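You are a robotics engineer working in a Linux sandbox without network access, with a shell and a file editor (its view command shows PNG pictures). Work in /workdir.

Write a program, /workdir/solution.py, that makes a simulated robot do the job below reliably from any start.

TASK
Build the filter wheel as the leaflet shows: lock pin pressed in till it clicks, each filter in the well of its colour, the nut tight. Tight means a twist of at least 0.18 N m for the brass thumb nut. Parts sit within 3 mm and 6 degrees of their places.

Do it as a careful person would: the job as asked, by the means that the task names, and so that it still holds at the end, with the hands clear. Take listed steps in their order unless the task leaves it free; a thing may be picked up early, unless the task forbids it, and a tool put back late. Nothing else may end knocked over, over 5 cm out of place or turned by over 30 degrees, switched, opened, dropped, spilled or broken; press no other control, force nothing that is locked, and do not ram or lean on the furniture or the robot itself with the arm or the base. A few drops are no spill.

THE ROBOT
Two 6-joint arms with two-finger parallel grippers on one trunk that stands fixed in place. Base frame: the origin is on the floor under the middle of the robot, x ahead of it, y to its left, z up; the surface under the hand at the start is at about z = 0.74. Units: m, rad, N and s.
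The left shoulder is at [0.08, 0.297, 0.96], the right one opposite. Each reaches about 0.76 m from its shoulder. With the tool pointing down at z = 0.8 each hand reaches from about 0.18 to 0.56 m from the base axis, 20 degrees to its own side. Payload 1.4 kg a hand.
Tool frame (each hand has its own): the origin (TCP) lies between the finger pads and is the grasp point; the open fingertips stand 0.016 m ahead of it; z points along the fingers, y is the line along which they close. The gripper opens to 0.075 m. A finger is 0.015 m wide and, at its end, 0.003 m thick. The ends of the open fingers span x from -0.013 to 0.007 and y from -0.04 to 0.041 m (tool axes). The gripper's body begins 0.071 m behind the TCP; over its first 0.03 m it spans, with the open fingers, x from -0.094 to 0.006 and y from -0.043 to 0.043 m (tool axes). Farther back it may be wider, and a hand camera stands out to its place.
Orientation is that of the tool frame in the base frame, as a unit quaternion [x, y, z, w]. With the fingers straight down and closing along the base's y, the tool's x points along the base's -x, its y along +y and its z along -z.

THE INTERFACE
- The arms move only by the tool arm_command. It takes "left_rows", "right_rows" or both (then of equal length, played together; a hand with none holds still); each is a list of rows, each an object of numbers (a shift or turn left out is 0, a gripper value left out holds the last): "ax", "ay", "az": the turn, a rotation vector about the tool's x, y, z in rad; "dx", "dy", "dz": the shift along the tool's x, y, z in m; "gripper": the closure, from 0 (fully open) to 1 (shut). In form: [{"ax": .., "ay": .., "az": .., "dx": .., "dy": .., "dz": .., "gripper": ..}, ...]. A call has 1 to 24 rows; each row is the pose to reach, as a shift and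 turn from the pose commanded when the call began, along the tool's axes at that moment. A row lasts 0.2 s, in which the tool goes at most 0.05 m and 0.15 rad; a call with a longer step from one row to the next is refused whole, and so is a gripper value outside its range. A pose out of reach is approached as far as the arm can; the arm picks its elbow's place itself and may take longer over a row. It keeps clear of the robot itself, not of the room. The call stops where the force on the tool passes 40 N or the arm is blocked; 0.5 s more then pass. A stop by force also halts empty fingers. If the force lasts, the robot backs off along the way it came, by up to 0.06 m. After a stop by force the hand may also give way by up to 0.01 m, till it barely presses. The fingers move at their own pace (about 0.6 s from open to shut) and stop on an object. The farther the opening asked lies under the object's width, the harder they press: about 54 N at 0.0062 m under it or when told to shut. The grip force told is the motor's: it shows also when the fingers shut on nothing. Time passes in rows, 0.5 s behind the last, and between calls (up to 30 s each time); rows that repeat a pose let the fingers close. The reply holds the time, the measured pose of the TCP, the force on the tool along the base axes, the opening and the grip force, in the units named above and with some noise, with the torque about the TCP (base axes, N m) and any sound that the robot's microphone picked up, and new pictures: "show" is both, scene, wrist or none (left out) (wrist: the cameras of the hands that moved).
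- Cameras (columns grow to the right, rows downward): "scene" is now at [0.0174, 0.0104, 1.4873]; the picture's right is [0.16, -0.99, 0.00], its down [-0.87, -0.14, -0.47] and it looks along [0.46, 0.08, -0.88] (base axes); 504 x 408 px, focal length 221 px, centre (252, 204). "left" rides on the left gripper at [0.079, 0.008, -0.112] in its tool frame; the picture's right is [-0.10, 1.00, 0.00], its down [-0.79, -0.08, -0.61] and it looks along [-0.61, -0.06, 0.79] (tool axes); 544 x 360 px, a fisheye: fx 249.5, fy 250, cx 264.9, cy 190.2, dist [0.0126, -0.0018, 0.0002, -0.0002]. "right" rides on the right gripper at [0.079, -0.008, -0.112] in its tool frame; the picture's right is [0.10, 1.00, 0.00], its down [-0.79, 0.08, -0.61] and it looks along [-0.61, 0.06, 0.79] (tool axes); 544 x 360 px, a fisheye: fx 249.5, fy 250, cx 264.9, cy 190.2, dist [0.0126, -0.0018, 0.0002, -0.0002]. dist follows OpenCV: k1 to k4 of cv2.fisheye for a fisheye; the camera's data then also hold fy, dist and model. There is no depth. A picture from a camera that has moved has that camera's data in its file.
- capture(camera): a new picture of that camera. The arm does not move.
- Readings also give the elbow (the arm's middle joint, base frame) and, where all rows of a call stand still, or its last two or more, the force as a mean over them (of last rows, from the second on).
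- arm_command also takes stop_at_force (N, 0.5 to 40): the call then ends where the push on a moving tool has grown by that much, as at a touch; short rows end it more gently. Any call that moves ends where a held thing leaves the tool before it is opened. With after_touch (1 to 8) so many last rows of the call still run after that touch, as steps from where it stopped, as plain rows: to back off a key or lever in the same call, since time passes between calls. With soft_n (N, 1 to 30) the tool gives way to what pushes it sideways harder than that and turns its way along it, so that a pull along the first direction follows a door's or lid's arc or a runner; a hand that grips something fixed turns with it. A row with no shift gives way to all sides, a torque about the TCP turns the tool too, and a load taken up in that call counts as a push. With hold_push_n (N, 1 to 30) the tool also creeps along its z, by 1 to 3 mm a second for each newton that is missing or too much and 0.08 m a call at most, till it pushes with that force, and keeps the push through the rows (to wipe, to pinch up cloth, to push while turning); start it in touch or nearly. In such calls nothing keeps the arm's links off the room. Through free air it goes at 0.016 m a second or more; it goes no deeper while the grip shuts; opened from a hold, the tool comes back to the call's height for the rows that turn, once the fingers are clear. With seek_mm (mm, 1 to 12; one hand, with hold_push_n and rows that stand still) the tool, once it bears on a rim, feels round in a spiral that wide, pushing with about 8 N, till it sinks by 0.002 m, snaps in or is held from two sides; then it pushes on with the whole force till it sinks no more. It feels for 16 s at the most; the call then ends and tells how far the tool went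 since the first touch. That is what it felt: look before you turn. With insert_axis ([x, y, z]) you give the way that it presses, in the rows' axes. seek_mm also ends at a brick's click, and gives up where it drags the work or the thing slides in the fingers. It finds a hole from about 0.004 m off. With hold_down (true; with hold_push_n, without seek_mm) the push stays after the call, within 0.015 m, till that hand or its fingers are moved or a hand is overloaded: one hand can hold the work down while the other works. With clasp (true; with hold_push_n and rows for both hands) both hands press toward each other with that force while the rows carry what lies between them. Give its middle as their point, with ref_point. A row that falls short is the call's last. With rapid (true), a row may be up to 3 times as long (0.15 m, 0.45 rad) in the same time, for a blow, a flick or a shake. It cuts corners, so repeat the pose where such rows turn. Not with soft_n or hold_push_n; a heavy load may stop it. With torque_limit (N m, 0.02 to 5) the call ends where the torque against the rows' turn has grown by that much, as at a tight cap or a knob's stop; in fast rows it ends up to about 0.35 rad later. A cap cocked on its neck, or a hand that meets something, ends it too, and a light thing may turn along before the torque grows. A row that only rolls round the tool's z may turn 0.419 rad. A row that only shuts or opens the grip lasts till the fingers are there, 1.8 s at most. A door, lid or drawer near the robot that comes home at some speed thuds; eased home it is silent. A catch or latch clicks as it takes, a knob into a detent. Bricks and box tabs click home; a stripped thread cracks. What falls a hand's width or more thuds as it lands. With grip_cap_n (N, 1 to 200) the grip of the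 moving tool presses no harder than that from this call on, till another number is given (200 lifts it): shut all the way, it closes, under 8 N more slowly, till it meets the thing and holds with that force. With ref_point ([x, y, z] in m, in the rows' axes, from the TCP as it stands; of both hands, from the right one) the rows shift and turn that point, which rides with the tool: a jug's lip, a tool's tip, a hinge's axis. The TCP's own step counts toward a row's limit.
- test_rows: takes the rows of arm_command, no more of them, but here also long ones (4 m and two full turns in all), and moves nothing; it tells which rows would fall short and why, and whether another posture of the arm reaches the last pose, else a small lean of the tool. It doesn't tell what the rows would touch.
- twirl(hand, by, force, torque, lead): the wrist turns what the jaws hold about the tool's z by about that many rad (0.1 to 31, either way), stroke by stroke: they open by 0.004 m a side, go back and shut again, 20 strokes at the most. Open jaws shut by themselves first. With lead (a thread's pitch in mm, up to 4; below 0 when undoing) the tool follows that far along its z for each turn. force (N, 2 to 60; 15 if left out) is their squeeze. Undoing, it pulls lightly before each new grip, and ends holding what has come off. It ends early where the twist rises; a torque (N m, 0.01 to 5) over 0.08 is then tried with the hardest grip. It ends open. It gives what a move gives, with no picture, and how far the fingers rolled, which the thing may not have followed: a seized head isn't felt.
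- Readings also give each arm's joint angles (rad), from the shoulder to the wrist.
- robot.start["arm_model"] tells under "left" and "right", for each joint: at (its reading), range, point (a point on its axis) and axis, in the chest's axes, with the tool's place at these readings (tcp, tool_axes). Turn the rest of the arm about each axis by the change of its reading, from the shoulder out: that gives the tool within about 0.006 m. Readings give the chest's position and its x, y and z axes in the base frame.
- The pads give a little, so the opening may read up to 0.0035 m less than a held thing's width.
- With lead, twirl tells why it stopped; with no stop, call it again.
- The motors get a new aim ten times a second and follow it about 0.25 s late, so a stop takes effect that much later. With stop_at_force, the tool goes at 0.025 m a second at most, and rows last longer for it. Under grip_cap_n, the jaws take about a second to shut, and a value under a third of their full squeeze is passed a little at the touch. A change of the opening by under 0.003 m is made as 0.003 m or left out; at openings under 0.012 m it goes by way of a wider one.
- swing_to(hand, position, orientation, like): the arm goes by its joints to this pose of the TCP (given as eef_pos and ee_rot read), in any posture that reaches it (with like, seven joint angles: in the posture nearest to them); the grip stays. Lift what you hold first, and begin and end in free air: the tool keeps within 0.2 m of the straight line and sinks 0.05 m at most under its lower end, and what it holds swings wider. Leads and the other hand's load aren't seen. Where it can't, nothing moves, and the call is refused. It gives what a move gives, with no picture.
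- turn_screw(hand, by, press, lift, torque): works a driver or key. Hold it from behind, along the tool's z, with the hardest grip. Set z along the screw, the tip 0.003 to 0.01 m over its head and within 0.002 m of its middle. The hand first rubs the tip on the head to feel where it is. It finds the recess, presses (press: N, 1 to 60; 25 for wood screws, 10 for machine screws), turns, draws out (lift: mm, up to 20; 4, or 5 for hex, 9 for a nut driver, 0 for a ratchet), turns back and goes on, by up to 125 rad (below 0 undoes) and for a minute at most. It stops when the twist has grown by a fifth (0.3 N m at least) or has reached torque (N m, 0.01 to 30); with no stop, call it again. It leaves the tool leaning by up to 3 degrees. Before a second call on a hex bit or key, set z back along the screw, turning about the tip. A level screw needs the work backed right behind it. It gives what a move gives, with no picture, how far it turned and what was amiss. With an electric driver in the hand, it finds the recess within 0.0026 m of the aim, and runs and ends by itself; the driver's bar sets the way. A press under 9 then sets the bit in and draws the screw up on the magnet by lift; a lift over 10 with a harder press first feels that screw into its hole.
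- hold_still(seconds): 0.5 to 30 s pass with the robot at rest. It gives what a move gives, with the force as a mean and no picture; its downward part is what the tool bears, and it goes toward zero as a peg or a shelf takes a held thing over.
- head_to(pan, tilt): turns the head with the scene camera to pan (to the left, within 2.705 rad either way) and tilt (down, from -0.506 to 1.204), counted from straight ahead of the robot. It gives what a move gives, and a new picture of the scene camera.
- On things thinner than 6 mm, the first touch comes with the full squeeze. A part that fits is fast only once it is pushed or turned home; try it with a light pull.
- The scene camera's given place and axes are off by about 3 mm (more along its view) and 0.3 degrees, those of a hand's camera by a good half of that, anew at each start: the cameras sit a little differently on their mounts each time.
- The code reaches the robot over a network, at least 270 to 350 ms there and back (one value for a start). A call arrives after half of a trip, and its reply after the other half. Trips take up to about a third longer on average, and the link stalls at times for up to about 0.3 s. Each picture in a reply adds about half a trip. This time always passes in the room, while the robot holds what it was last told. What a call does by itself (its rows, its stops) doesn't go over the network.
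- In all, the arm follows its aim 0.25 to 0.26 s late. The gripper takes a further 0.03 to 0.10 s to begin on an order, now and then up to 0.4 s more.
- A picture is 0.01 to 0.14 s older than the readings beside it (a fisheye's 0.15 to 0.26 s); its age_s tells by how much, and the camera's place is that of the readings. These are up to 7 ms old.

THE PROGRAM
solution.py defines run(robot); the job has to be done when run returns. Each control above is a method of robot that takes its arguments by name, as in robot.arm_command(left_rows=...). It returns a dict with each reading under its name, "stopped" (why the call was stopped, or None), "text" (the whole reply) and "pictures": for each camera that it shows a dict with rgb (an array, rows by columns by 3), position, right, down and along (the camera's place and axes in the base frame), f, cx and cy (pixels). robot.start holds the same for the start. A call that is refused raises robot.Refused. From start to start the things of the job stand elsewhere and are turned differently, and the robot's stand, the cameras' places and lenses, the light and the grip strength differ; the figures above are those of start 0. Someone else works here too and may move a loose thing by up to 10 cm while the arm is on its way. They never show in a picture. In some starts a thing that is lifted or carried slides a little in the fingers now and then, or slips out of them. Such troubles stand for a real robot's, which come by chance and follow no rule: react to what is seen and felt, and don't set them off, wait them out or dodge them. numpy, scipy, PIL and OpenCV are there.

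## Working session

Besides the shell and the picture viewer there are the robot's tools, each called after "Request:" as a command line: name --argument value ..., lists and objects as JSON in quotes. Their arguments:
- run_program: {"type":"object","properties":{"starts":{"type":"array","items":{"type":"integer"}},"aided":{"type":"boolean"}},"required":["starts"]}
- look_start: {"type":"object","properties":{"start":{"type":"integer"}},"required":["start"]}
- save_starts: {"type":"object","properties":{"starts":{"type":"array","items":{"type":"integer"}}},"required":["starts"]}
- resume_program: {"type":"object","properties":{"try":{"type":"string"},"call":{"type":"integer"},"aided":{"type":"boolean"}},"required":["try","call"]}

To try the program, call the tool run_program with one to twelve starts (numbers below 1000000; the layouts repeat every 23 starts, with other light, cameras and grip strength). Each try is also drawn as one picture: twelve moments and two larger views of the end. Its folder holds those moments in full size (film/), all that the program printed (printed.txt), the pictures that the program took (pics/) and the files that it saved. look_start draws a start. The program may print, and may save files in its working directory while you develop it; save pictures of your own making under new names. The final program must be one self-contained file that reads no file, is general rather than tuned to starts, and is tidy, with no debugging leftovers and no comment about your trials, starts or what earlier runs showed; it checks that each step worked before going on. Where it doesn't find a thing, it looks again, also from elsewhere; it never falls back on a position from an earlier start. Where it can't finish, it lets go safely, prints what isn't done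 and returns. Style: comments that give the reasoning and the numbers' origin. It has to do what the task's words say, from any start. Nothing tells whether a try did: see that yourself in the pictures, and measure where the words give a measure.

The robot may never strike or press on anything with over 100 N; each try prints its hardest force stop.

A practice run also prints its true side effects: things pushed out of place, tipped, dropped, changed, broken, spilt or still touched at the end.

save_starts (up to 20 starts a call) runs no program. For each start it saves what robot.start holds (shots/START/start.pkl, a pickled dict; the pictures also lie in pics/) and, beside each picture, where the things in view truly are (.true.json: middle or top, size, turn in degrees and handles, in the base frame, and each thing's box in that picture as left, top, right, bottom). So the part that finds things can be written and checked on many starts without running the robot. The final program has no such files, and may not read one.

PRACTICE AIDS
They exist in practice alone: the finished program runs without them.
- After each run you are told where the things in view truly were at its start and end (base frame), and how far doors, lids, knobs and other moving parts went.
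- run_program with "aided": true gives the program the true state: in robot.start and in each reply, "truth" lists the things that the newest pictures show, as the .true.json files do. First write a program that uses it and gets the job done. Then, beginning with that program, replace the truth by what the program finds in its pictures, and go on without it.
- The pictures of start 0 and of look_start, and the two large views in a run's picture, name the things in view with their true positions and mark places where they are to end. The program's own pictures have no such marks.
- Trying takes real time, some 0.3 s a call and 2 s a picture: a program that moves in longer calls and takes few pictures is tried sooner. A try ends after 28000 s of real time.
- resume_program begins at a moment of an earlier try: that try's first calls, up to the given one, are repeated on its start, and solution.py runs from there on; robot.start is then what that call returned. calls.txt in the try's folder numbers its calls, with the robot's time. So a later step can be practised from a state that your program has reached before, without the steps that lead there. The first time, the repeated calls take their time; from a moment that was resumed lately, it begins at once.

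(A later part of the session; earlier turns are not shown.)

```bash
cd /workdir && wc -l src/*.py && cat src/e_plan.py
```

```text
   177 src/a_geom.py
   216 src/b_shapes.py
   682 src/c_vision.py
   205 src/d_arm.py
   223 src/e_plan.py
   625 src/f_job.py
  2128 total


# ---------------------------------------------------------------- choosing a grip
#
# Every part is round, and the jaws close across its axis. So a part keeps its slant to the
# fingers while it is carried: to tilt it, the hand leans differently at the two ends of the way.

PLAY = 5 * MM       # between each open finger and the part
TIPS = np.array([[6.6, 0, 16.8], [-6.9, 0, 13.8]]) * MM     # the corners of a finger's end
# Over the bare table the gripper's rack allows about -38 degrees, and the camera 50.
LEANS = np.array([-46, -43, -40, -37, -34, -30, -25, -12, 0, 10, 20, 30, 40, 44, 47, 50, 53, 56, 60]) * DEG
YAWS = np.arange(-180, 180, 10) * DEG

# A way for a part to rest: the middle of its gripped length, its tilt for a hand with one of these
# yaws, how far below that middle the fingers may go, how hard it may have to be pushed there, from
# how high it has to come down, and by how much an open finger may brush a neighbour.
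Rest = namedtuple('Rest', 'middle tilt yaws depth push lift brush', defaults=[0, 0.04, 0])
Leg = namedtuple('Leg', 'merit arm hold start start_yaw end end_yaw')
# The tool's axes, where from the middle of a part's top the fingertip presses, and its way from there.
Slide = namedtuple('Slide', 'arm R touch shift')


def rests(name, middle, axis):
    """The ways to describe a part with this axis: a tilted one can be taken from either end."""
    tilt = np.arccos(np.clip(axis[2], -1, 1))
    if np.sin(tilt) < 0.2:
        ways = [(np.pi * (axis[2] < 0), YAWS)]
    else:
        ways = [(tilt, [heading(-axis)]), (-tilt, [heading(axis)])]
    depth = underside(name, ways[0][0]) - (max(GRIPS[name].clear, 1.5 * MM) if tilt < 1 else 1.5 * MM)
    return [Rest(middle, tilt, yaws, depth) for tilt, yaws in ways]


def hold_for(name, slant, *ends):
    """The part's middle and axis in the tool's axes, where the pads overlap it most."""
    R, grip = attitude(0, slant), GRIPS[name]
    ahead, up = np.meshgrid(np.arange(-25, 25, 0.5), np.arange(-25, 25, 0.5))
    places = np.c_[ahead.ravel(), 0 * up.ravel(), up.ravel()] * MM
    for end in ends:
        vertical = rot(end.tilt * EY) @ EZ
        places = places[places @ vertical + np.min(TIPS @ R.T @ vertical) > -end.depth - 1e-6]
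    touch = np.outer(np.linspace(-0.5, 0.5, 9), (grip.high - grip.low) * EZ)
    x, _, z = np.moveaxis((touch - places[:, None]) @ R / MM, 2, 0)
    inside = np.minimum.reduce([6.6 - x, 15 + 0.217 * x - 0.976 * z, 14.4 + 0.745 * x - 0.667 * z, (z + 20) / 2])
    return -places[np.argmax(np.tanh(inside / 4).sum(1))] @ R, EZ @ R


def tool_pose(hold, middle, axis, yaw):
    """The pose in which a tool with this yaw has its part at this middle, with this axis."""
    def triad(first, across):
        normal = unit(np.cross(first, across))
        return np.array([first, normal, np.cross(first, normal)])

    R = triad(axis, polar(1, yaw + np.pi / 2)).T @ triad(hold[1], EY)
    return middle - R @ hold[0], R


class Planner:
    """Finds the next leg of a part's way to its seat."""

    GOOD = 1.2      # merit of a leg with some room and some reach to spare at both ends

    def __init__(self, arms, part):
        self.arms, self.part, self.world = arms, part, arms[0].world
        width = GRIPS[part.name].width
        self.spheres, self.holds, self.stances = hull(width + 2 * PLAY), {}, {}
        # The spindle is thin enough to pass between those spheres, so it is tested the other way round.
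        self.fingers = hand_shape(width)[:4] + hand_shape(width + 2 * PLAY)[:4]
        heights = np.arange(44, 105, 6) * MM
        self.spindle = np.array([self.world.parts['lamp'].point(height * EZ) for height in heights])
        self.girth = np.where(heights < 88 * MM, 5, 3) * MM

    def merit(self, arm, hold, rest, yaw):
        """How well an arm can stand at the part, push on it and rise from it; 0 if it cannot."""
        chain, spheres = arm.chain, self.spheres
        p, R = tool_pose(hold, rest.middle, axis_of(yaw, rest.tilt), yaw)
        q, margin = arm.hand.joints_for(p, R)
        if margin < 0.02:
            return 0
        margin = min(margin, arm.hand.joints_for(p + rest.lift * EZ, R)[1])
        failures = arm.shunned(p, R)
        room = min(self.world.clearance(p, R, spheres, self.part) + rest.brush * (1 - failures / 2),
                   *(np.min(solid.gap((self.spindle - p) @ R) - self.girth) for solid in self.fingers))
        if rest.push:
            aim = arm.pushing(q, -rest.push * EZ)
            place, axes = chain.forward(aim)[:2]
            margin = min(margin, *(aim - chain.low), *(chain.high - aim))
            room = min(room, *(TRUNK.gap(place + spheres[:, :3] @ axes.T) - spheres[:, 3] + 15 * MM))
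        if margin < 0.02 or room <= 0:
            return 0
        off = abs(wrap(yaw - heading(rest.middle - chain.shoulder)))
        merit = 0.6 * np.sqrt(min(margin / 0.4, 1)) + np.sqrt(min(room / (7 * MM), 1)) - 0.1 * off
        return max(merit, 0.01) * 0.6 ** failures

    def stance(self, arm, hold, rest):
        """(merit, yaw) of the best way to stand at a rest, or None."""
        key = arm.side, *hold[0], *hold[1], *rest.middle, rest.tilt, rest.brush, *rest.yaws
        if key not in self.stances:
            self.stances[key] = max((self.merit(arm, hold, rest, yaw), yaw) for yaw in rest.yaws)
        return self.stances[key] if self.stances[key][0] else None

    def leg(self, starts, ends, upright=0.5):
        """The best way to carry the part in one grip, or None. Each rad of lean costs so much merit."""
        options = []
        for arm, start, end, lean in itertools.product(self.arms, starts, ends, LEANS):
            last = wrap(lean - start.tilt + end.tilt)
            if LEANS[0] - 1e-6 < last < LEANS[-1] + 1e-6:
                key = lean, start.tilt, end.tilt, start.depth, end.depth
                if key not in self.holds:
                    self.holds[key] = hold_for(self.part.name, lean - start.tilt, start, end)
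                hold = self.holds[key]
                here = self.stance(arm, hold, start)
                there = here and self.stance(arm, hold, end)
                if there:
                    merit = here[0] + there[0] - upright * (abs(lean) + abs(last))
                    options.append(Leg(merit, arm, hold, start, here[1], end, there[1]))
        return max(options, key=lambda leg: leg.merit, default=None)

    def sweep(self, rest):
        """For turning a seated part: arm, hold, and the widest range of yaw that a hand can cover."""
        options = []
        for arm, lean in itertools.product(self.arms, np.arange(0, 41, 10) * DEG):
            hold = hold_for(self.part.name, lean, rest)
            yaws = heading(rest.middle - arm.chain.shoulder) + np.arange(-120, 121, 5) * DEG
            for good, run in itertools.groupby(yaws, lambda yaw: self.merit(arm, hold, rest, yaw) > 0.7):
                run = list(run)
                if good and len(run) > 4:
                    options.append((run[-1] - run[0] - 2 * lean, arm, hold, run[0], run[-1]))
        if not options:
            raise Trouble('no hand can turn the ' + self.part.name)
        return max(options, key=lambda option: option[0])[1:]

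    def spots(self, near):
        """Free places on the table, those that both arms reach with ease first."""
        span = max(solid.radius for solid in self.part.solids)
        edge, top = self.world.parts['floor'].pose()[0][0], self.world.table.pose()[0][2]
        grid = np.array([(x, y, top + 5 * MM) for x in np.arange(edge + span + 0.03, 0.6, 0.02)
                         for y in np.arange(-0.3, 0.55, 0.02)])
        room = np.array([self.world.room(point[None], self.part)[0] for point in grid]) - span
        cost = 0.3 * np.linalg.norm(grid - near, axis=1) + grid[:, 0] - 4 * np.minimum(room, 0.045)
        chosen = []
        for point in grid[room > 0.022][np.argsort(cost[room > 0.022])]:
            if all(np.linalg.norm(point - old) > 0.06 for old in chosen):
                chosen.append(point)
                yield point - 5 * MM * EZ

    def route(self, seat, brush=0.0):
        """The first leg toward the seat: right there if it can be, else to a spot on the table
        where the other arm or another grip can take over."""
        name, axis = self.part.name, self.part.pose()[1][:, 2]
        starts = [rest._replace(brush=brush) for rest in rests(name, self.part.point(waist(name)), axis)]
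        direct = self.leg(starts, [seat])
        if direct and direct.merit > self.GOOD:
            return direct
        axes = [] if name == 'pin' else [EZ] if axis[2] > -0.5 else [-EZ]
        if name == 'pin' or axis[2] < 0.5:
            axes += [polar(1, yaw) for yaw in YAWS[::2]]
        options = [(direct.merit + 0.3, direct)] if direct else []
        for spot in itertools.islice(self.spots((starts[0].middle + seat.middle) / 2), 12):
            for way in axes:
                stops = rests(name, spot + underside(name, np.arccos(way[2])) * EZ, way)
                first = self.leg(starts, stops)
                second = first and self.leg(stops, [seat])
                if second:
                    options.append((min(first.merit, second.merit), first))
                elif first:     # no further from there yet, but nearer the robot or more upright
                    gain = way[2] - axis[2] + 4 * (starts[0].middle[0] - spot[0])
                    options += [(gain + 0.1 * first.merit - 10, first)] if gain > 0.3 else []
            if options and max(option[0] for option in options) > self.GOOD + 0.3:
                break
        return max(options, key=lambda option: option[0], default=(0, None))[1]

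    def slide(self, seat):
        """A Slide by which a shut fingertip draws a part that no hand can grip, or None.

        Rolled so that the camera is at its side, a hand reaches 3 cm farther and clears more."""
        name, world, spheres = self.part.name, self.world, hull(0)
        middle, axis = self.part.point(waist(name)), self.part.pose()[1][:, 2]
        top, span = crown(self.part), max(solid.radius for solid in self.part.solids)
        spot = np.r_[next(self.spots(middle), middle)[:2], middle[2]]
        # The drag would tip a part that is as tall as its radius, unless the finger is behind its middle.
        behind = np.clip(GRIPS[name].high - GRIPS[name].width / 2 + 7 * MM, 0, 7 * MM) * abs(axis[2])

        def room(arm, R, at):
            p = top + at - R @ lowest(spheres, R)
            if min(arm.hand.joints_for(p + up * EZ, R)[1] for up in (0, 0.04)) < 0.02:
                return -1
            return world.clearance(p, R, spheres, self.part)

        def helps(line):
            if world.room(middle + line, self.part).min() < span + 4 * MM:
                return False
            stops = rests(name, middle + line[-1], axis)
            leg = self.leg(stops, [seat]) or self.leg(stops, rests(name, spot, axis))
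            return leg and leg.merit > self.GOOD

        # The more upright the finger, the better: beyond about 45 degrees its pad no longer touches.
        ways = []
        for arm, yaw, lean, roll in itertools.product(self.arms, (-20, 0, 20), range(15, 55, 5), range(-120, 121, 30)):
            R = attitude(heading(top - arm.chain.shoulder) + yaw * DEG, lean * DEG) @ rot(roll * DEG * EZ)
            gap = room(arm, R, 0)
            if gap > -3 * MM:
                ways.append((min(gap / MM, 5) - 0.3 * lean - 4 * arm.shunned(top, R), arm, R))
        ways = sorted(ways, key=lambda way: -way[0])[:25]
        for length, yaw in itertools.product((0.04, 0.07, 0.1, 0.14) if ways else (), YAWS[::2]):
            touch, line = -polar(behind, yaw), np.outer(np.linspace(0.2, 1, 5), polar(length, yaw))
            for _, arm, R in ways if np.cos(yaw) < 0.5 and helps(line) else ():
                if room(arm, R, touch) > -3 * MM and min(room(arm, R, at) for at in touch + line) > 2 * MM:
                    return Slide(arm, R, touch, line[-1])
        return None


def crown(part):
    """The middle of a resting part's top."""
    tilt = np.arccos(np.clip(part.pose()[1][2, 2], -1, 1))
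    return part.point(waist(part.name)) + underside(part.name, np.pi - tilt) * EZ


def lowest(spheres, R):
    """The lowest point of the fingers' ends, in the tool's axes."""
    ends = spheres[spheres[:, 2] > 13 * MM, :3]
    heights = ends @ R[2]
    return ends[heights < heights.min() + 0.5 * MM].mean(0)
```

```bash
cd /workdir && sed -n 1,330p src/f_job.py
```

```text
# ---------------------------------------------------------------- the job

# Where each part's underside belongs, in the lamp's axes, and the heights above that (mm) at which
# it has to pass a rim: the stud's end at 104 mm, the spindle's shoulder and the turret's hub at 86,
# the window's rim, the tab, and the wells' rings.
SEATS = {'collar': (38 * MM * EZ, (66, 48)),
         'diffuser': (WINDOW, (3,)),
         'turret': (52 * MM * EZ, (52, 34)),
         'pin': (SOCKET + 3.5 * MM * EZ, (14.5,)),
         **{name: (well + 56.2 * MM * EZ, (4.8,)) for name, well in WELLS.items()},
         'keeper': (72 * MM * EZ, (14,)),
         'washer': (87 * MM * EZ, (17,)),
         'nut': (102.5 * MM * EZ, (1.5,))}      # where it meets the thread
THREAD = 5.5 * MM       # from there down to the washer
# The leaflet's order, in stages: each is looked over before the next one covers it.
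STAGES = [('collar', 'diffuser'), ('turret', 'pin', *WELLS), ('keeper', 'washer', 'nut')]
# The lead-ins take a part from about 2 mm off. If it stays on a rim, it is tried that far ahead of
# the hand or aside, and then farther along the camera's line of sight, where a picture tells least.
DODGES = np.array([(0, 0, 0), (0, 0, 0), (2, 0, 0), (-2, 0, 0), (0, 2, 0), (0, -2, 0), (4.5, 0, 0), (-4.5, 0, 0)]) * MM
# The pin meets the socket 10 mm above its seat. A light push sets it against the catch, at 5 mm.
SET_PUSH, SET_HEIGHT = 14, 8 * MM
# With the tab's hole within 5 mm of the socket, a pin that is low enough and over the socket must be
# in that hole. Beyond that it may have slid off the tab's side.
TAB_PLAY = 5 * MM / SOCKET[0]


class Job:
    def __init__(self, robot):
        self.robot, self.world = robot, World(robot.start)
        self.arms = [Arm(robot, self.world, side) for side in ('left', 'right')]
        self.arm, self.parts = self.arms[0], self.world.parts
        self.lamp, self.turret = self.parts['lamp'], self.parts['turret']
        self.done, self.clicked = set(), False

    def use(self, arm):
        """One arm works at a time; the other waits at its side."""
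        for other in self.arms:
            if other is not arm and not other.held:
                self.arm = other
                other.park()
        self.arm = arm or next((other for other in self.arms if other.held), self.arm)
        return arm

    # ------------------------------------------------------------ finding things

    def overview(self):
        self.use(None)
        return self.world.head_view(self.robot.head_to(pan=0.15, tilt=1.0)['pictures']['scene'])

    def peer(self, point, distance, aside=0.0):
        """Look at a point with the nearer hand's camera, or the loaded one's; None if out of reach."""
        arms = [arm for arm in self.arms if arm.held] or self.arms
        for arm in sorted(arms, key=lambda arm: np.linalg.norm(point - arm.chain.shoulder)):
            pose = arm.vantage(point, distance, aside)
            if pose:
                self.use(arm).travel(*pose, opening=None if arm.held else 0.075, look=True)
                return arm.view
        return None

    def lookouts(self, near):
        """(view, centre, reach) for a search: around a point, then with the head, then all over."""
        top, edge = self.world.table.pose()[0][2], self.parts['floor'].pose()[0][0]
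        if near is not None:
            near = np.r_[near[:2], top]
            yield self.peer(near, 0.33), near, 0.13
        yield self.overview(), np.array([0.55, 0.1, top]), np.array([0.55 - edge, 0.6])
        for y, x in itertools.product((0.5, 0.28, 0.06, -0.16, -0.38), (edge + 0.1, edge + 0.32)):
            yield self.peer(np.array([x, y, top]), 0.33), np.array([x, y, top]), 0.13

    def locate(self, part):
        """Search for a part, and make sure of each find from close by."""
        self.done.discard(part.name)
        near = part.pose()[0] if part.known else None
        if part.known and part.name in SEATS and np.linalg.norm(self.offset(part)[:2]) < 0.03:
            if self.over_seat(part):
                return
        part.known, tried = False, []
        for view, centre, reach in self.lookouts(near):
            finds = self.world.search(view, part, centre, reach) if view else []
            for find in finds[:4]:
                if find.score > 0.42 and all(np.linalg.norm((find.place - old)[:2]) > 0.025 for old in tried):
                    tried.append(find.place)
                    if self.inspect(part, find):
                        return
        raise Trouble(f'the {part.name} is nowhere to be seen')

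    def over_seat(self, part):
        """A part lost over its seat may have dropped into it, or hang on the way there."""
        part.known = False
        view = self.peer(self.seat(part).middle, 0.2)
        if view is None:
            return False
        self.confirm(self.lamp)

        def shown(up):
            self.fix(part, up)
            return self.world.shows(view, part)

        heights = np.arange(-THREAD * (part.name == 'nut'), SEATS[part.name][1][0] * MM, 1.5 * MM)
        shown(max(heights, key=shown))
        self.world.belief.loosen(part.slot, part.loose)
        self.world.observe(view)
        return self.evident(view, part)

    def inspect(self, part, find):
        """Have a close look at a find. Tells whether the part's place is known after that."""
        world, distance = self.world, 0.2 + part.span
        world.lay(part, *find[1:])
        point = part.point(part.middle)
        view = self.peer(point, distance)
        part.known = False
        finds = world.search(view, part, point, 0.04) if view else []
        if not finds or finds[0].score < 0.45:
            return False
        world.lay(part, *finds[0][1:])
        world.observe(view)
        if world.shows(view, part) < 0.55:
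            part.known = False
            return False
        name = world.identify(view, part)
        if name != part.name:
            world.exchange(part, self.parts[name])
            return part.known
        if part.name == 'pin':
            world.face_pin(view)
        if finds[0].tilt or finds[0].place[2]:      # one view leaves its height or its axis in doubt
            for aside in (0.7, -0.7):
                self.peer(part.point(part.middle), distance, aside)
        return True

    def refresh(self):
        """Other things may have been moved, too: find them anew, to keep clear of them."""
        view = self.overview()
        for name, agreement in self.world.observe(view).items():
            if agreement < 0.4 and self.parts[name].parent is self.world.table and name != 'lamp':
                self.parts[name].known = False
        self.world.survey(view)

    def confirm(self, part):
        """The last picture has to bear out a part's place. A small part scores 0.5 or more where
        it is; the lamp may be out of view, and still agrees by half when it is 2 cm off."""
        arm = self.arm
        if part is self.lamp and self.turret.parent is part and 'pin' not in self.done:
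            self.follow_turret()
        if arm.seen.get('lamp', 1) < 0.58 if part is self.lamp else self.world.shows(arm.view, part) < 0.35:
            raise Lost(part)

    def tab_miss(self):
        """The turn that would bring the turret's tab over the socket."""
        return -heading(self.lamp.pose()[1].T @ self.turret.pose()[1][:, 0])

    def follow_turret(self):
        """Till it is pinned, the turret spins at a touch: take its turn from the last picture."""
        turret, arm, before = self.turret, self.arm, self.turret.R

        def shown(turn):
            turret.R = rot(turn * EZ) @ before
            return self.world.shows(arm.view, turret) + 0.05 * (turn == 0)

        shown(max(np.arange(-40, 41, 2) * DEG, key=shown))
        self.world.belief.loosen(turret.slot, spreads(0, 0, 0, 2))
        arm.seen = self.world.observe(arm.view)
        if arm.held is self.parts['pin'] and abs(self.tab_miss()) > TAB_PLAY:
            raise Trouble('the tab has been pushed off the socket')

    def mistaken(self, part, name):
        if name != part.name:
            self.world.exchange(part, self.parts[name])
            raise Trouble(f'that is the {name}, not the {part.name}')

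    # ------------------------------------------------------------ carrying a part

    def seat(self, part, push=0):
        (place, gates), waistline = SEATS[part.name], waist(part.name)
        depth, lift = waistline[2] - GRIPS[part.name].clear, max(gates[0] + 15, 40) * MM
        return Rest(self.lamp.point(place + waistline), 0.0, YAWS, depth, push, lift)

    def offset(self, part):
        """From its seat to the part, in the lamp's axes."""
        return (part.point(waist(part.name)) - self.seat(part).middle) @ self.lamp.pose()[1]

    def down(self, part):
        miss = self.offset(part)
        low = miss[2] < SET_HEIGHT and abs(self.tab_miss()) < TAB_PLAY if part.name == 'pin' else miss[2] < 2.2 * MM
        return low and np.linalg.norm(miss[:2]) < 2.6 * MM

    def placed(self, part):
        return part.parent is self.lamp and self.down(part)

    def evident(self, view, part):
        # The diffuser only turns a yellow window white, and the nut hides most of the washer.
        return self.world.shows(view, part) > (0.1 if part.name in PALE else 0.3)

    def seated(self, part):
        return self.placed(part) and self.evident(self.arm.view, part)

    def fix(self, part, up=0.0):
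        """A seated part is one with the lamp from now on; only the turret's turn matters."""
        spin = heading(self.lamp.pose()[1].T @ part.pose()[1][:, 0])
        part.loose, part.known = spreads(1, 1, 1, 2), True
        part.put(self.lamp, SEATS[part.name][0] + up * EZ, rot(spin * EZ), spreads(0.3, 0.3, 0.2, 1))

    def clamp(self, part, stand):
        """Bring the open fingers to the pose that stand() gives, and shut them on the part."""
        arm = self.arm
        arm.send(arm.easing(*stand()), look=True)
        miss = stand()[0] - arm.hand.pose()[0]
        if np.linalg.norm(miss) > 2 * MM:
            arm.send(arm.easing(*stand()))
            if np.linalg.norm(stand()[0] - arm.hand.pose()[0]) > PLAY:
                arm.failed.append(stand())
                raise Lost(part, 'does not come between the fingers')
        arm.stay(opening=0)
        # The pads give by up to 3.5 mm.
        if not -4.5 * MM < arm.hand.opening - GRIPS[part.name].width < 1.5 * MM:
            if part.name == 'collar' and -3 * MM < arm.hand.opening - GRIPS['nut'].width < 0:
                self.mistaken(part, 'nut')
            raise Lost(part, 'is not in the grip')
        self.world.grasp(part, arm.hand)
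        arm.held = part

    def grip(self, part, leg):
        """Come down on a part, looking on the way whether it is still there."""
        arm, name = self.use(leg.arm), part.name

        def stand(up=0.0):
            axis, yaw = part.pose()[1][:, 2], leg.start_yaw
            if len(leg.start.yaws) == 1:
                yaw = heading(-axis * leg.start.tilt)
            p, R = tool_pose(leg.hold, part.point(waist(name)), axis_of(yaw, leg.start.tilt), yaw)
            return p + up * EZ, R

        arm.travel(*stand(0.06), opening=GRIPS[name].width + 2 * PLAY, look=True)
        self.confirm(part)
        self.mistaken(part, self.world.identify(arm.view, part))
        if np.linalg.norm(part.point(waist(name)) - leg.start.middle) > 15 * MM:
            raise Trouble(f'the {name} needs another grip')
        arm.send(arm.line(*stand(0.025)), look=True)
        self.confirm(part)
        self.clamp(part, stand)
        arm.stay(look=True)

    def hold(self):
        """The held part's middle and axis in the tool's axes."""
        p, R = self.arm.held.local()
        return p + R @ waist(self.arm.held.name), R[:, 2]

    def lower(self, rows, p, R, force=2.5):
        """After these rows go on down to a pose, and bear on what is there. The joints keep
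        shaking on the way, or their friction would lead the hand off the straight line."""
        arm = self.arm
        end = arm.pushing(arm.joints(p, R), -force * EZ)
        count = 5 + int(np.linalg.norm(arm.chain.forward(end)[0] - arm.chain.forward(rows[-1])[0]) / 0.008)
        descent = np.linspace(rows[-1], end, count + 1)[1:]
        descent[:-1] += 1.5 * np.outer((-1) ** np.arange(count - 1), Chain.STICK)
        arm.send(rows + list(descent), look=True)

    def push(self, force):
        """Push the held part down and slacken again, all in one call: a soft arm that is left far
        behind its aim counts as blocked. The jolt of the pin's click may stop the call."""
        arm = self.arm
        peak = arm.pushing(arm.hand.q, -force * EZ)
        try:
            arm.send([*np.linspace(arm.aim, peak, 10)[1:], peak, peak, *np.linspace(peak, arm.aim, 10)], look=True)
        except Trouble:
            if not (arm.held and 'snap' in arm.told):
                raise
        finally:
            self.clicked |= 'snap' in arm.told

    def release(self, play=PLAY):
        """Slacken first: a tense arm would jump when the jaws open."""
        arm = self.arm
        arm.send(arm.paced([arm.hand.q], 0.02))
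        part = arm.let_go()
        arm.stay(opening=GRIPS[part.name].width + 2 * play)
        return part

    def set_down(self, rest, yaw):
        """Put the held part on the table."""
        arm, part = self.arm, self.arm.held

        def over(up):
            return tool_pose(self.hold(), rest.middle + up * EZ, axis_of(yaw, rest.tilt), yaw)

        arm.travel(*over(0.025), look=True)
        self.lower(arm.easing(*over(3 * MM)), *over(0), force=1.5)
        self.release()
        place = part.point(waist(part.name)) * [1, 1, 0]
        self.world.lay(part, place, heading(part.pose()[1][:, 0]) if rest.tilt == 0 else yaw, rest.tilt)
        # A part on its side would roll far at a touch: it comes to rest between the fingers first.
        arm.stay(opening=GRIPS[part.name].width + 4 * PLAY if rest.tilt else None, look=True)
        arm.rise(0.05, look=True)

    def put_away(self):
        """Put the held part on a free spot, in whichever way the present grip allows."""
        arm, name = self.arm, self.arm.held.name
        planner, options = Planner([arm], arm.held), []
        for spot in itertools.islice(planner.spots(arm.hand.pose()[0]), 12):
            for tilt in (90, -90) if name == 'pin' else (0, 90, -90, 180):
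                rest = Rest(spot + underside(name, abs(tilt) * DEG) * EZ, tilt * DEG, YAWS, 0)
                stance = planner.stance(arm, self.hold(), rest)
                options += [(stance[0] - abs(tilt) / 90, rest, stance[1])] if stance else []
        if not options:
            raise Trouble(f'there is no place to put the {name} down')
        self.set_down(*max(options, key=lambda option: option[0])[1:])

    def centre(self, goal):
        """Over the lamp, correct the hand till it is within 1 mm of the pose that goal() gives."""
        for _ in range(3):
            self.arm.hover(*goal())
            self.confirm(self.lamp)
            miss = np.linalg.norm((goal()[0] - self.arm.hand.pose()[0])[:2])
            if miss < 1 * MM:
                return
        if miss > 4 * MM:
            self.arm.failed.append(goal())
            raise Trouble(f'the {self.arm.held.name} does not come over its seat')

    def insert(self, part, yaw):
        """Thread the held part past each rim on the way to its seat."""
        arm, gates = self.arm, np.array(SEATS[part.name][1]) * MM

        def over(up, aside=np.zeros(3)):
            return tool_pose(self.hold(), self.seat(part).middle + up * EZ + aside, EZ, yaw)

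        def entry(up, dodge):
            """The pin makes for the hole in the tab, wherever a touch has turned that."""
```

```bash
cd /workdir && sed -n 330,630p src/f_job.py
```

```text
            """The pin makes for the hole in the tab, wherever a touch has turned that."""
            tab = (self.turret.point(SOCKET) - self.lamp.point(SOCKET)) * [1, 1, 0]
            return over(up, dodge + tab * (part.name == 'pin'))

        arm.travel(*over(gates[0] + 0.022), look=True)
        self.confirm(self.lamp)
        for gate in gates:
            for dodge in DODGES @ rot(-yaw * EZ):
                if gate == gates[0]:
                    self.centre(lambda: entry(gate + 9 * MM, dodge))
                else:
                    arm.send(arm.easing(*entry(gate + 9 * MM, dodge)), look=True)
                self.lower(arm.easing(*entry(gate + 0.5 * MM, dodge)), *entry(max(gate - 6 * MM, 0), dodge))
                miss = self.offset(part)
                if miss[2] < max(gate - 2.4 * MM, 2.2 * MM) and np.linalg.norm(miss[:2]) < 7 * MM:
                    break
            else:
                arm.failed.append(over(0))
                raise Trouble(f'the {part.name} stays on a rim')
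        if part.name == 'pin':
            # The turret turns along with the pin, so the socket can only be missed along that arc.
            for dodge in np.outer((0, 0, 1.5, -1.5, 3, -3, 0), self.lamp.pose()[1][:, 1] * MM):
                self.lower(arm.easing(*over(12 * MM, dodge)), *over(6 * MM, dodge))
                self.follow_turret()
                self.push(SET_PUSH)
                if self.offset(part)[2] < SET_HEIGHT:
                    return
            raise Trouble('the pin misses the socket')
        if gates[-1] > 6 * MM:
            self.lower(arm.line(*over(2 * MM), stride=0.008), *over(0))
        if self.offset(part)[2] > 2.2 * MM:     # cocked on the spindle, perhaps
            self.push(6)
        if self.offset(part)[2] > 2.2 * MM:
            arm.failed.append(over(0))
            raise Trouble(f'the {part.name} does not go down')

    def leave(self, up=0.0):
        """Let go of a part on the lamp, and see that it stays there."""
        part = self.release()
        self.fix(part, up)
        self.arm.rise(0.045, look=True)
        if not self.seated(part):
            raise Lost(part, 'is not seen in its seat')
        self.fix(part, up)

    def slide(self, part, plan, force=6):
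        """Draw a part over the table with the shut fingers' tip on its top."""
        arm, R, touch, shift = plan
        tip = R @ lowest(hull(0), R) - touch
        self.use(arm).travel(crown(part) - tip + 0.05 * EZ, R, opening=0.06, look=True)
        self.confirm(part)
        arm.send(arm.line(crown(part) - tip + 0.025 * EZ, R), look=True)
        self.confirm(part)
        arm.stay(opening=0)
        before = crown(part)
        p = before - tip
        self.lower(arm.easing(p + 3 * MM * EZ, R), p, R, force)
        arm.send(arm.paced([arm.pushing(q, -force * EZ) for q in arm.straight((p, R), (p + shift, R))], 0.006))
        # The part has come all the way, or the fingertip has skidded off it.
        way = (arm.hand.pose()[0] - p) * [1, 1, 0]
        arm.rise(0.04)
        part.known = False
        arm.stay(opening=0.06, look=True)
        part.known, origin = True, part.p

        def shown(share):
            part.p = origin + share * way
            return self.world.shows(arm.view, part)

        shown(max(np.linspace(0, 1.1, 23), key=shown))
        self.world.belief.loosen(part.slot, part.loose)
        arm.seen = self.world.observe(arm.view)
        if np.linalg.norm(crown(part) - before) < np.linalg.norm(shift) / 3:
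            arm.failed.append((before, R))
        self.confirm(part)

    def bring(self, part):
        """Take a part one leg of its way to its seat."""
        is_pin = part.name == 'pin'
        if is_pin and part.pose()[1][2, 2] < 0.5 and self.peer(part.point(part.middle), 0.2):
            self.confirm(part)
            self.world.face_pin(self.arm.view)
        planner, seat = Planner(self.arms, part), self.seat(part, SET_PUSH * is_pin)
        leg = planner.route(seat) or planner.route(seat, brush=2.5 * MM)
        if leg is None:
            plan = planner.slide(seat)
            if plan is None:
                raise Lost(part, 'lies where no hand gets at it')
            self.slide(part, plan)
            return
        self.grip(part, leg)
        self.arm.rise(0.03, look=True)
        if leg.end is seat:
            self.insert(part, leg.end_yaw)
            self.leave(self.offset(part)[2] * is_pin)
        else:
            self.set_down(leg.end, leg.end_yaw)

    # ------------------------------------------------------------ working on a seated part

    def lock_pin(self):
        """Take the pin anew, from as straight above as can be: a leaning hand is too soft for the
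        push. Push harder and harder, till it clicks."""
        pin = self.parts['pin']
        # Before the catch the pin stands 5 mm high, and the pictures tell that to 2 mm.
        if self.offset(pin)[2] < (3 * MM if self.clicked else 0):
            return
        rest = self.seat(pin, 35)
        rest = rest._replace(middle=pin.point(waist('pin')), depth=rest.depth - 2 * MM)     # it may slide in the jaws
        leg = Planner(self.arms, pin).leg([rest], [rest], upright=3)
        if leg is None:
            raise Trouble('no hand can press the pin')
        self.grip(pin, leg)
        self.clicked = False
        for force in range(19, 50, 5):
            self.push(force)
            if self.clicked:
                self.push(SET_PUSH)     # the click comes a little short of the stop
                if self.offset(pin)[2] < 3 * MM:
                    print(f'The pin has clicked, under a push of {force} N.')
                    return self.leave()
                break
        self.leave(self.offset(pin)[2])
        raise Trouble('the pin is not locked')

    def turner(self, part):
        """Hover over a part on the spindle. Gives the range of yaw in which the hand can turn it,
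        and the hand's pose as a function of the yaw and the part's height over its seat."""
        arm, hold, low, high = Planner(self.arms, part).sweep(self.seat(part)._replace(lift=0.04))
        self.use(arm)
        return low, high, lambda yaw, up: tool_pose(hold, self.seat(part).middle + up * EZ, EZ, yaw)

    def arc(self, stand, up, first, last, stride):
        yaws = np.linspace(first, last, 2 + int(abs(last - first) / 0.1))[1:]
        return self.arm.paced([self.arm.joints(*stand(yaw, up)) for yaw in yaws], stride)

    def align_turret(self):
        """Turn the turret by its hub till the tab's hole is over the socket: 0.4 degrees is 0.6 mm."""
        turret, miss = self.turret, self.tab_miss
        for _ in range(8):
            if abs(miss()) < 0.4 * DEG:
                return
            low, high, stand = self.turner(turret)
            arm, turn = self.arm, np.clip(miss(), low - high + 0.1, high - low - 0.1)
            yaw, last = (low + high - turn) / 2, abs(turn - miss()) < 1e-6
            arm.travel(*stand(yaw, 0.03), opening=GRIPS['turret'].width + 2 * PLAY, look=True)
            self.confirm(self.lamp)
            self.clamp(turret, lambda: stand(yaw, 0))
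            for _ in range(4):
                arm.send(self.arc(stand, 0, yaw, yaw + turn, 0.025), look=True)
                yaw, turn = yaw + turn, miss()
                if not last or abs(turn) < 0.2 * DEG or abs(turn) > 0.1:
                    break
            self.fix(self.release())
            arm.rise(0.04, look=True)
        raise Trouble('the tab does not come over the socket')

    def tighten_nut(self):
        """Run the nut down, stroke by stroke, and tighten it.

        The wrist's friction reads as up to 0.1 N m, so a reading of 0.28 proves the 0.18 asked for.
        The aim is a reading of 0.36, well short of where the pads slip on the knurl. A finger
        that catches on something reads the same, so a second, fresh grip has to bear it out."""
        nut = self.parts['nut']
        low, high, stand = self.turner(nut)
        arm, turned, proofs = self.arm, 0.0, 0
        # The fingers open wide, to stay off the washer on their way back.
        arm.travel(*stand(high, 0.03), opening=GRIPS['nut'].width + 4 * PLAY, look=True)
        self.confirm(self.lamp)

        def twist():
            return arm.reply[arm.side + '_ft_torque'][2]

        # The thread has a pitch of 1 mm, so about 6 turns are expected.
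        while turned < 10 * 2 * np.pi:
            up = self.offset(nut)[2]
            self.clamp(nut, lambda: stand(high, up))
            if not proofs:
                stride = 0.02 if up < 1.5 * MM - THREAD else 0.04
                arm.send(self.arc(stand, up, high, low + 0.3 * (high - low > 1), stride), torque_limit=0.2)
            middle = (low + high) / 2
            yaw, most = middle + wrap(heading(arm.hand.pose()[1][:, 1]) - np.pi / 2 - middle), twist()
            for _ in range(14 if proofs or most > 0.13 or arm.reply['stopped'] else 0):
                if most > 0.36 or yaw < low:
                    break
                arm.send(self.arc(stand, up, yaw, yaw - 2.5 * DEG, 0.02))
                yaw, most = yaw - 2.5 * DEG, max(most, twist())
            turned, proofs = turned + max(high - yaw, 0.5), (proofs + 1) * (most > 0.28)
            self.release(2 * PLAY)
            self.fix(nut, max(up - (high - yaw) / (2 * np.pi) * MM, -THREAD))
            if proofs == 2:
                print(f'The nut is tight: the wrist reads {most:.2f} N m.')
                arm.rise(0.045, look=True)
                return
            arm.send(self.arc(stand, up, yaw, high, 0.04))
        raise Trouble('the nut does not get tight')

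    # ------------------------------------------------------------ the whole

    def advance(self, part):
        """Do the next thing that this part needs."""
        for needed in (self.lamp, part):
            if not needed.known:
                self.locate(needed)
        if not self.placed(part):
            if part.name == 'pin':
                self.clicked = False
                self.align_turret()
            self.bring(part)
            return
        if part.name == 'pin':
            self.lock_pin()
        if part.name == 'nut':
            self.tighten_nut()
        self.done.add(part.name)

    def look_over(self, parts):
        for aside in (0, 0.7, -0.7):
            if parts and self.peer(self.lamp.point(60 * MM * EZ), 0.24, aside):
                self.confirm(self.lamp)
                parts = [part for part in parts if not self.seated(part)]
        if parts:
            raise Lost(parts[0], 'is not seen in its seat')

    def withdraw(self):
        """Slacken the arm, and take the hand up from whatever it touches. A part in its seat stays."""
        arm = self.arm
        if arm.parked:
            return
        if arm.held and self.lamp.known and self.down(arm.held):
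            part = self.release()
            self.fix(part, self.offset(part)[2] * (part.name in ('pin', 'nut')))
        arm.send(arm.paced([arm.hand.q], 0.02))
        if not arm.held and arm.reply[arm.side + '_finger_force'] > 3:
            arm.stay(opening=arm.hand.opening + 2 * PLAY)
        arm.rise(0.04, look=True)

    def recover(self, trouble):
        """After a mishap: get the hand free and empty, and find what has gone astray."""
        lost = trouble.part if isinstance(trouble, Lost) else None
        self.withdraw()
        if lost is self.lamp:
            self.locate(lost)
        if self.arm.held:
            self.put_away()
        if lost and lost is not self.lamp:
            self.locate(lost)
        self.refresh()

    def build(self):
        self.world.survey(self.overview())
        for stage in STAGES:
            self.complete([self.parts[name] for name in stage])
        self.use(None)

    def complete(self, parts):
        """Work on the first part that is not done, till all are; a part gets up to 20 steps."""
        trouble, steps = None, Counter()
        while True:
            part = next((part for part in parts if part.name not in self.done), None)
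            steps[part] += 1
            if steps[part] > 20:
                raise Trouble(str(trouble or 'it takes too many steps'))
            try:
                if trouble:
                    self.recover(trouble)
                    trouble = None
                elif part:
                    self.advance(part)
                else:
                    return self.look_over(parts)
            except (Trouble, self.robot.Refused) as error:
                trouble = error
                print('Setback:', error)

    def give_up(self):
        """Leave with the hands empty and clear, as far as that can be done."""
        def unload():
            if self.arm.held:
                self.put_away()

        for step in (self.withdraw, unload, lambda: self.use(None)):
            try:
                step()
            except (Trouble, self.robot.Refused) as error:
                print('Setback:', error)


def run(robot):
    job = Job(robot)
    try:
        job.build()
        print('The filter wheel is built.')
    except Exception as error:      # whatever has gone wrong, the hands must end empty and clear
        job.give_up()
        print(f'Stopped: {error}. Not done:', ', '.join(name for name in SEATS if name not in job.done))
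```

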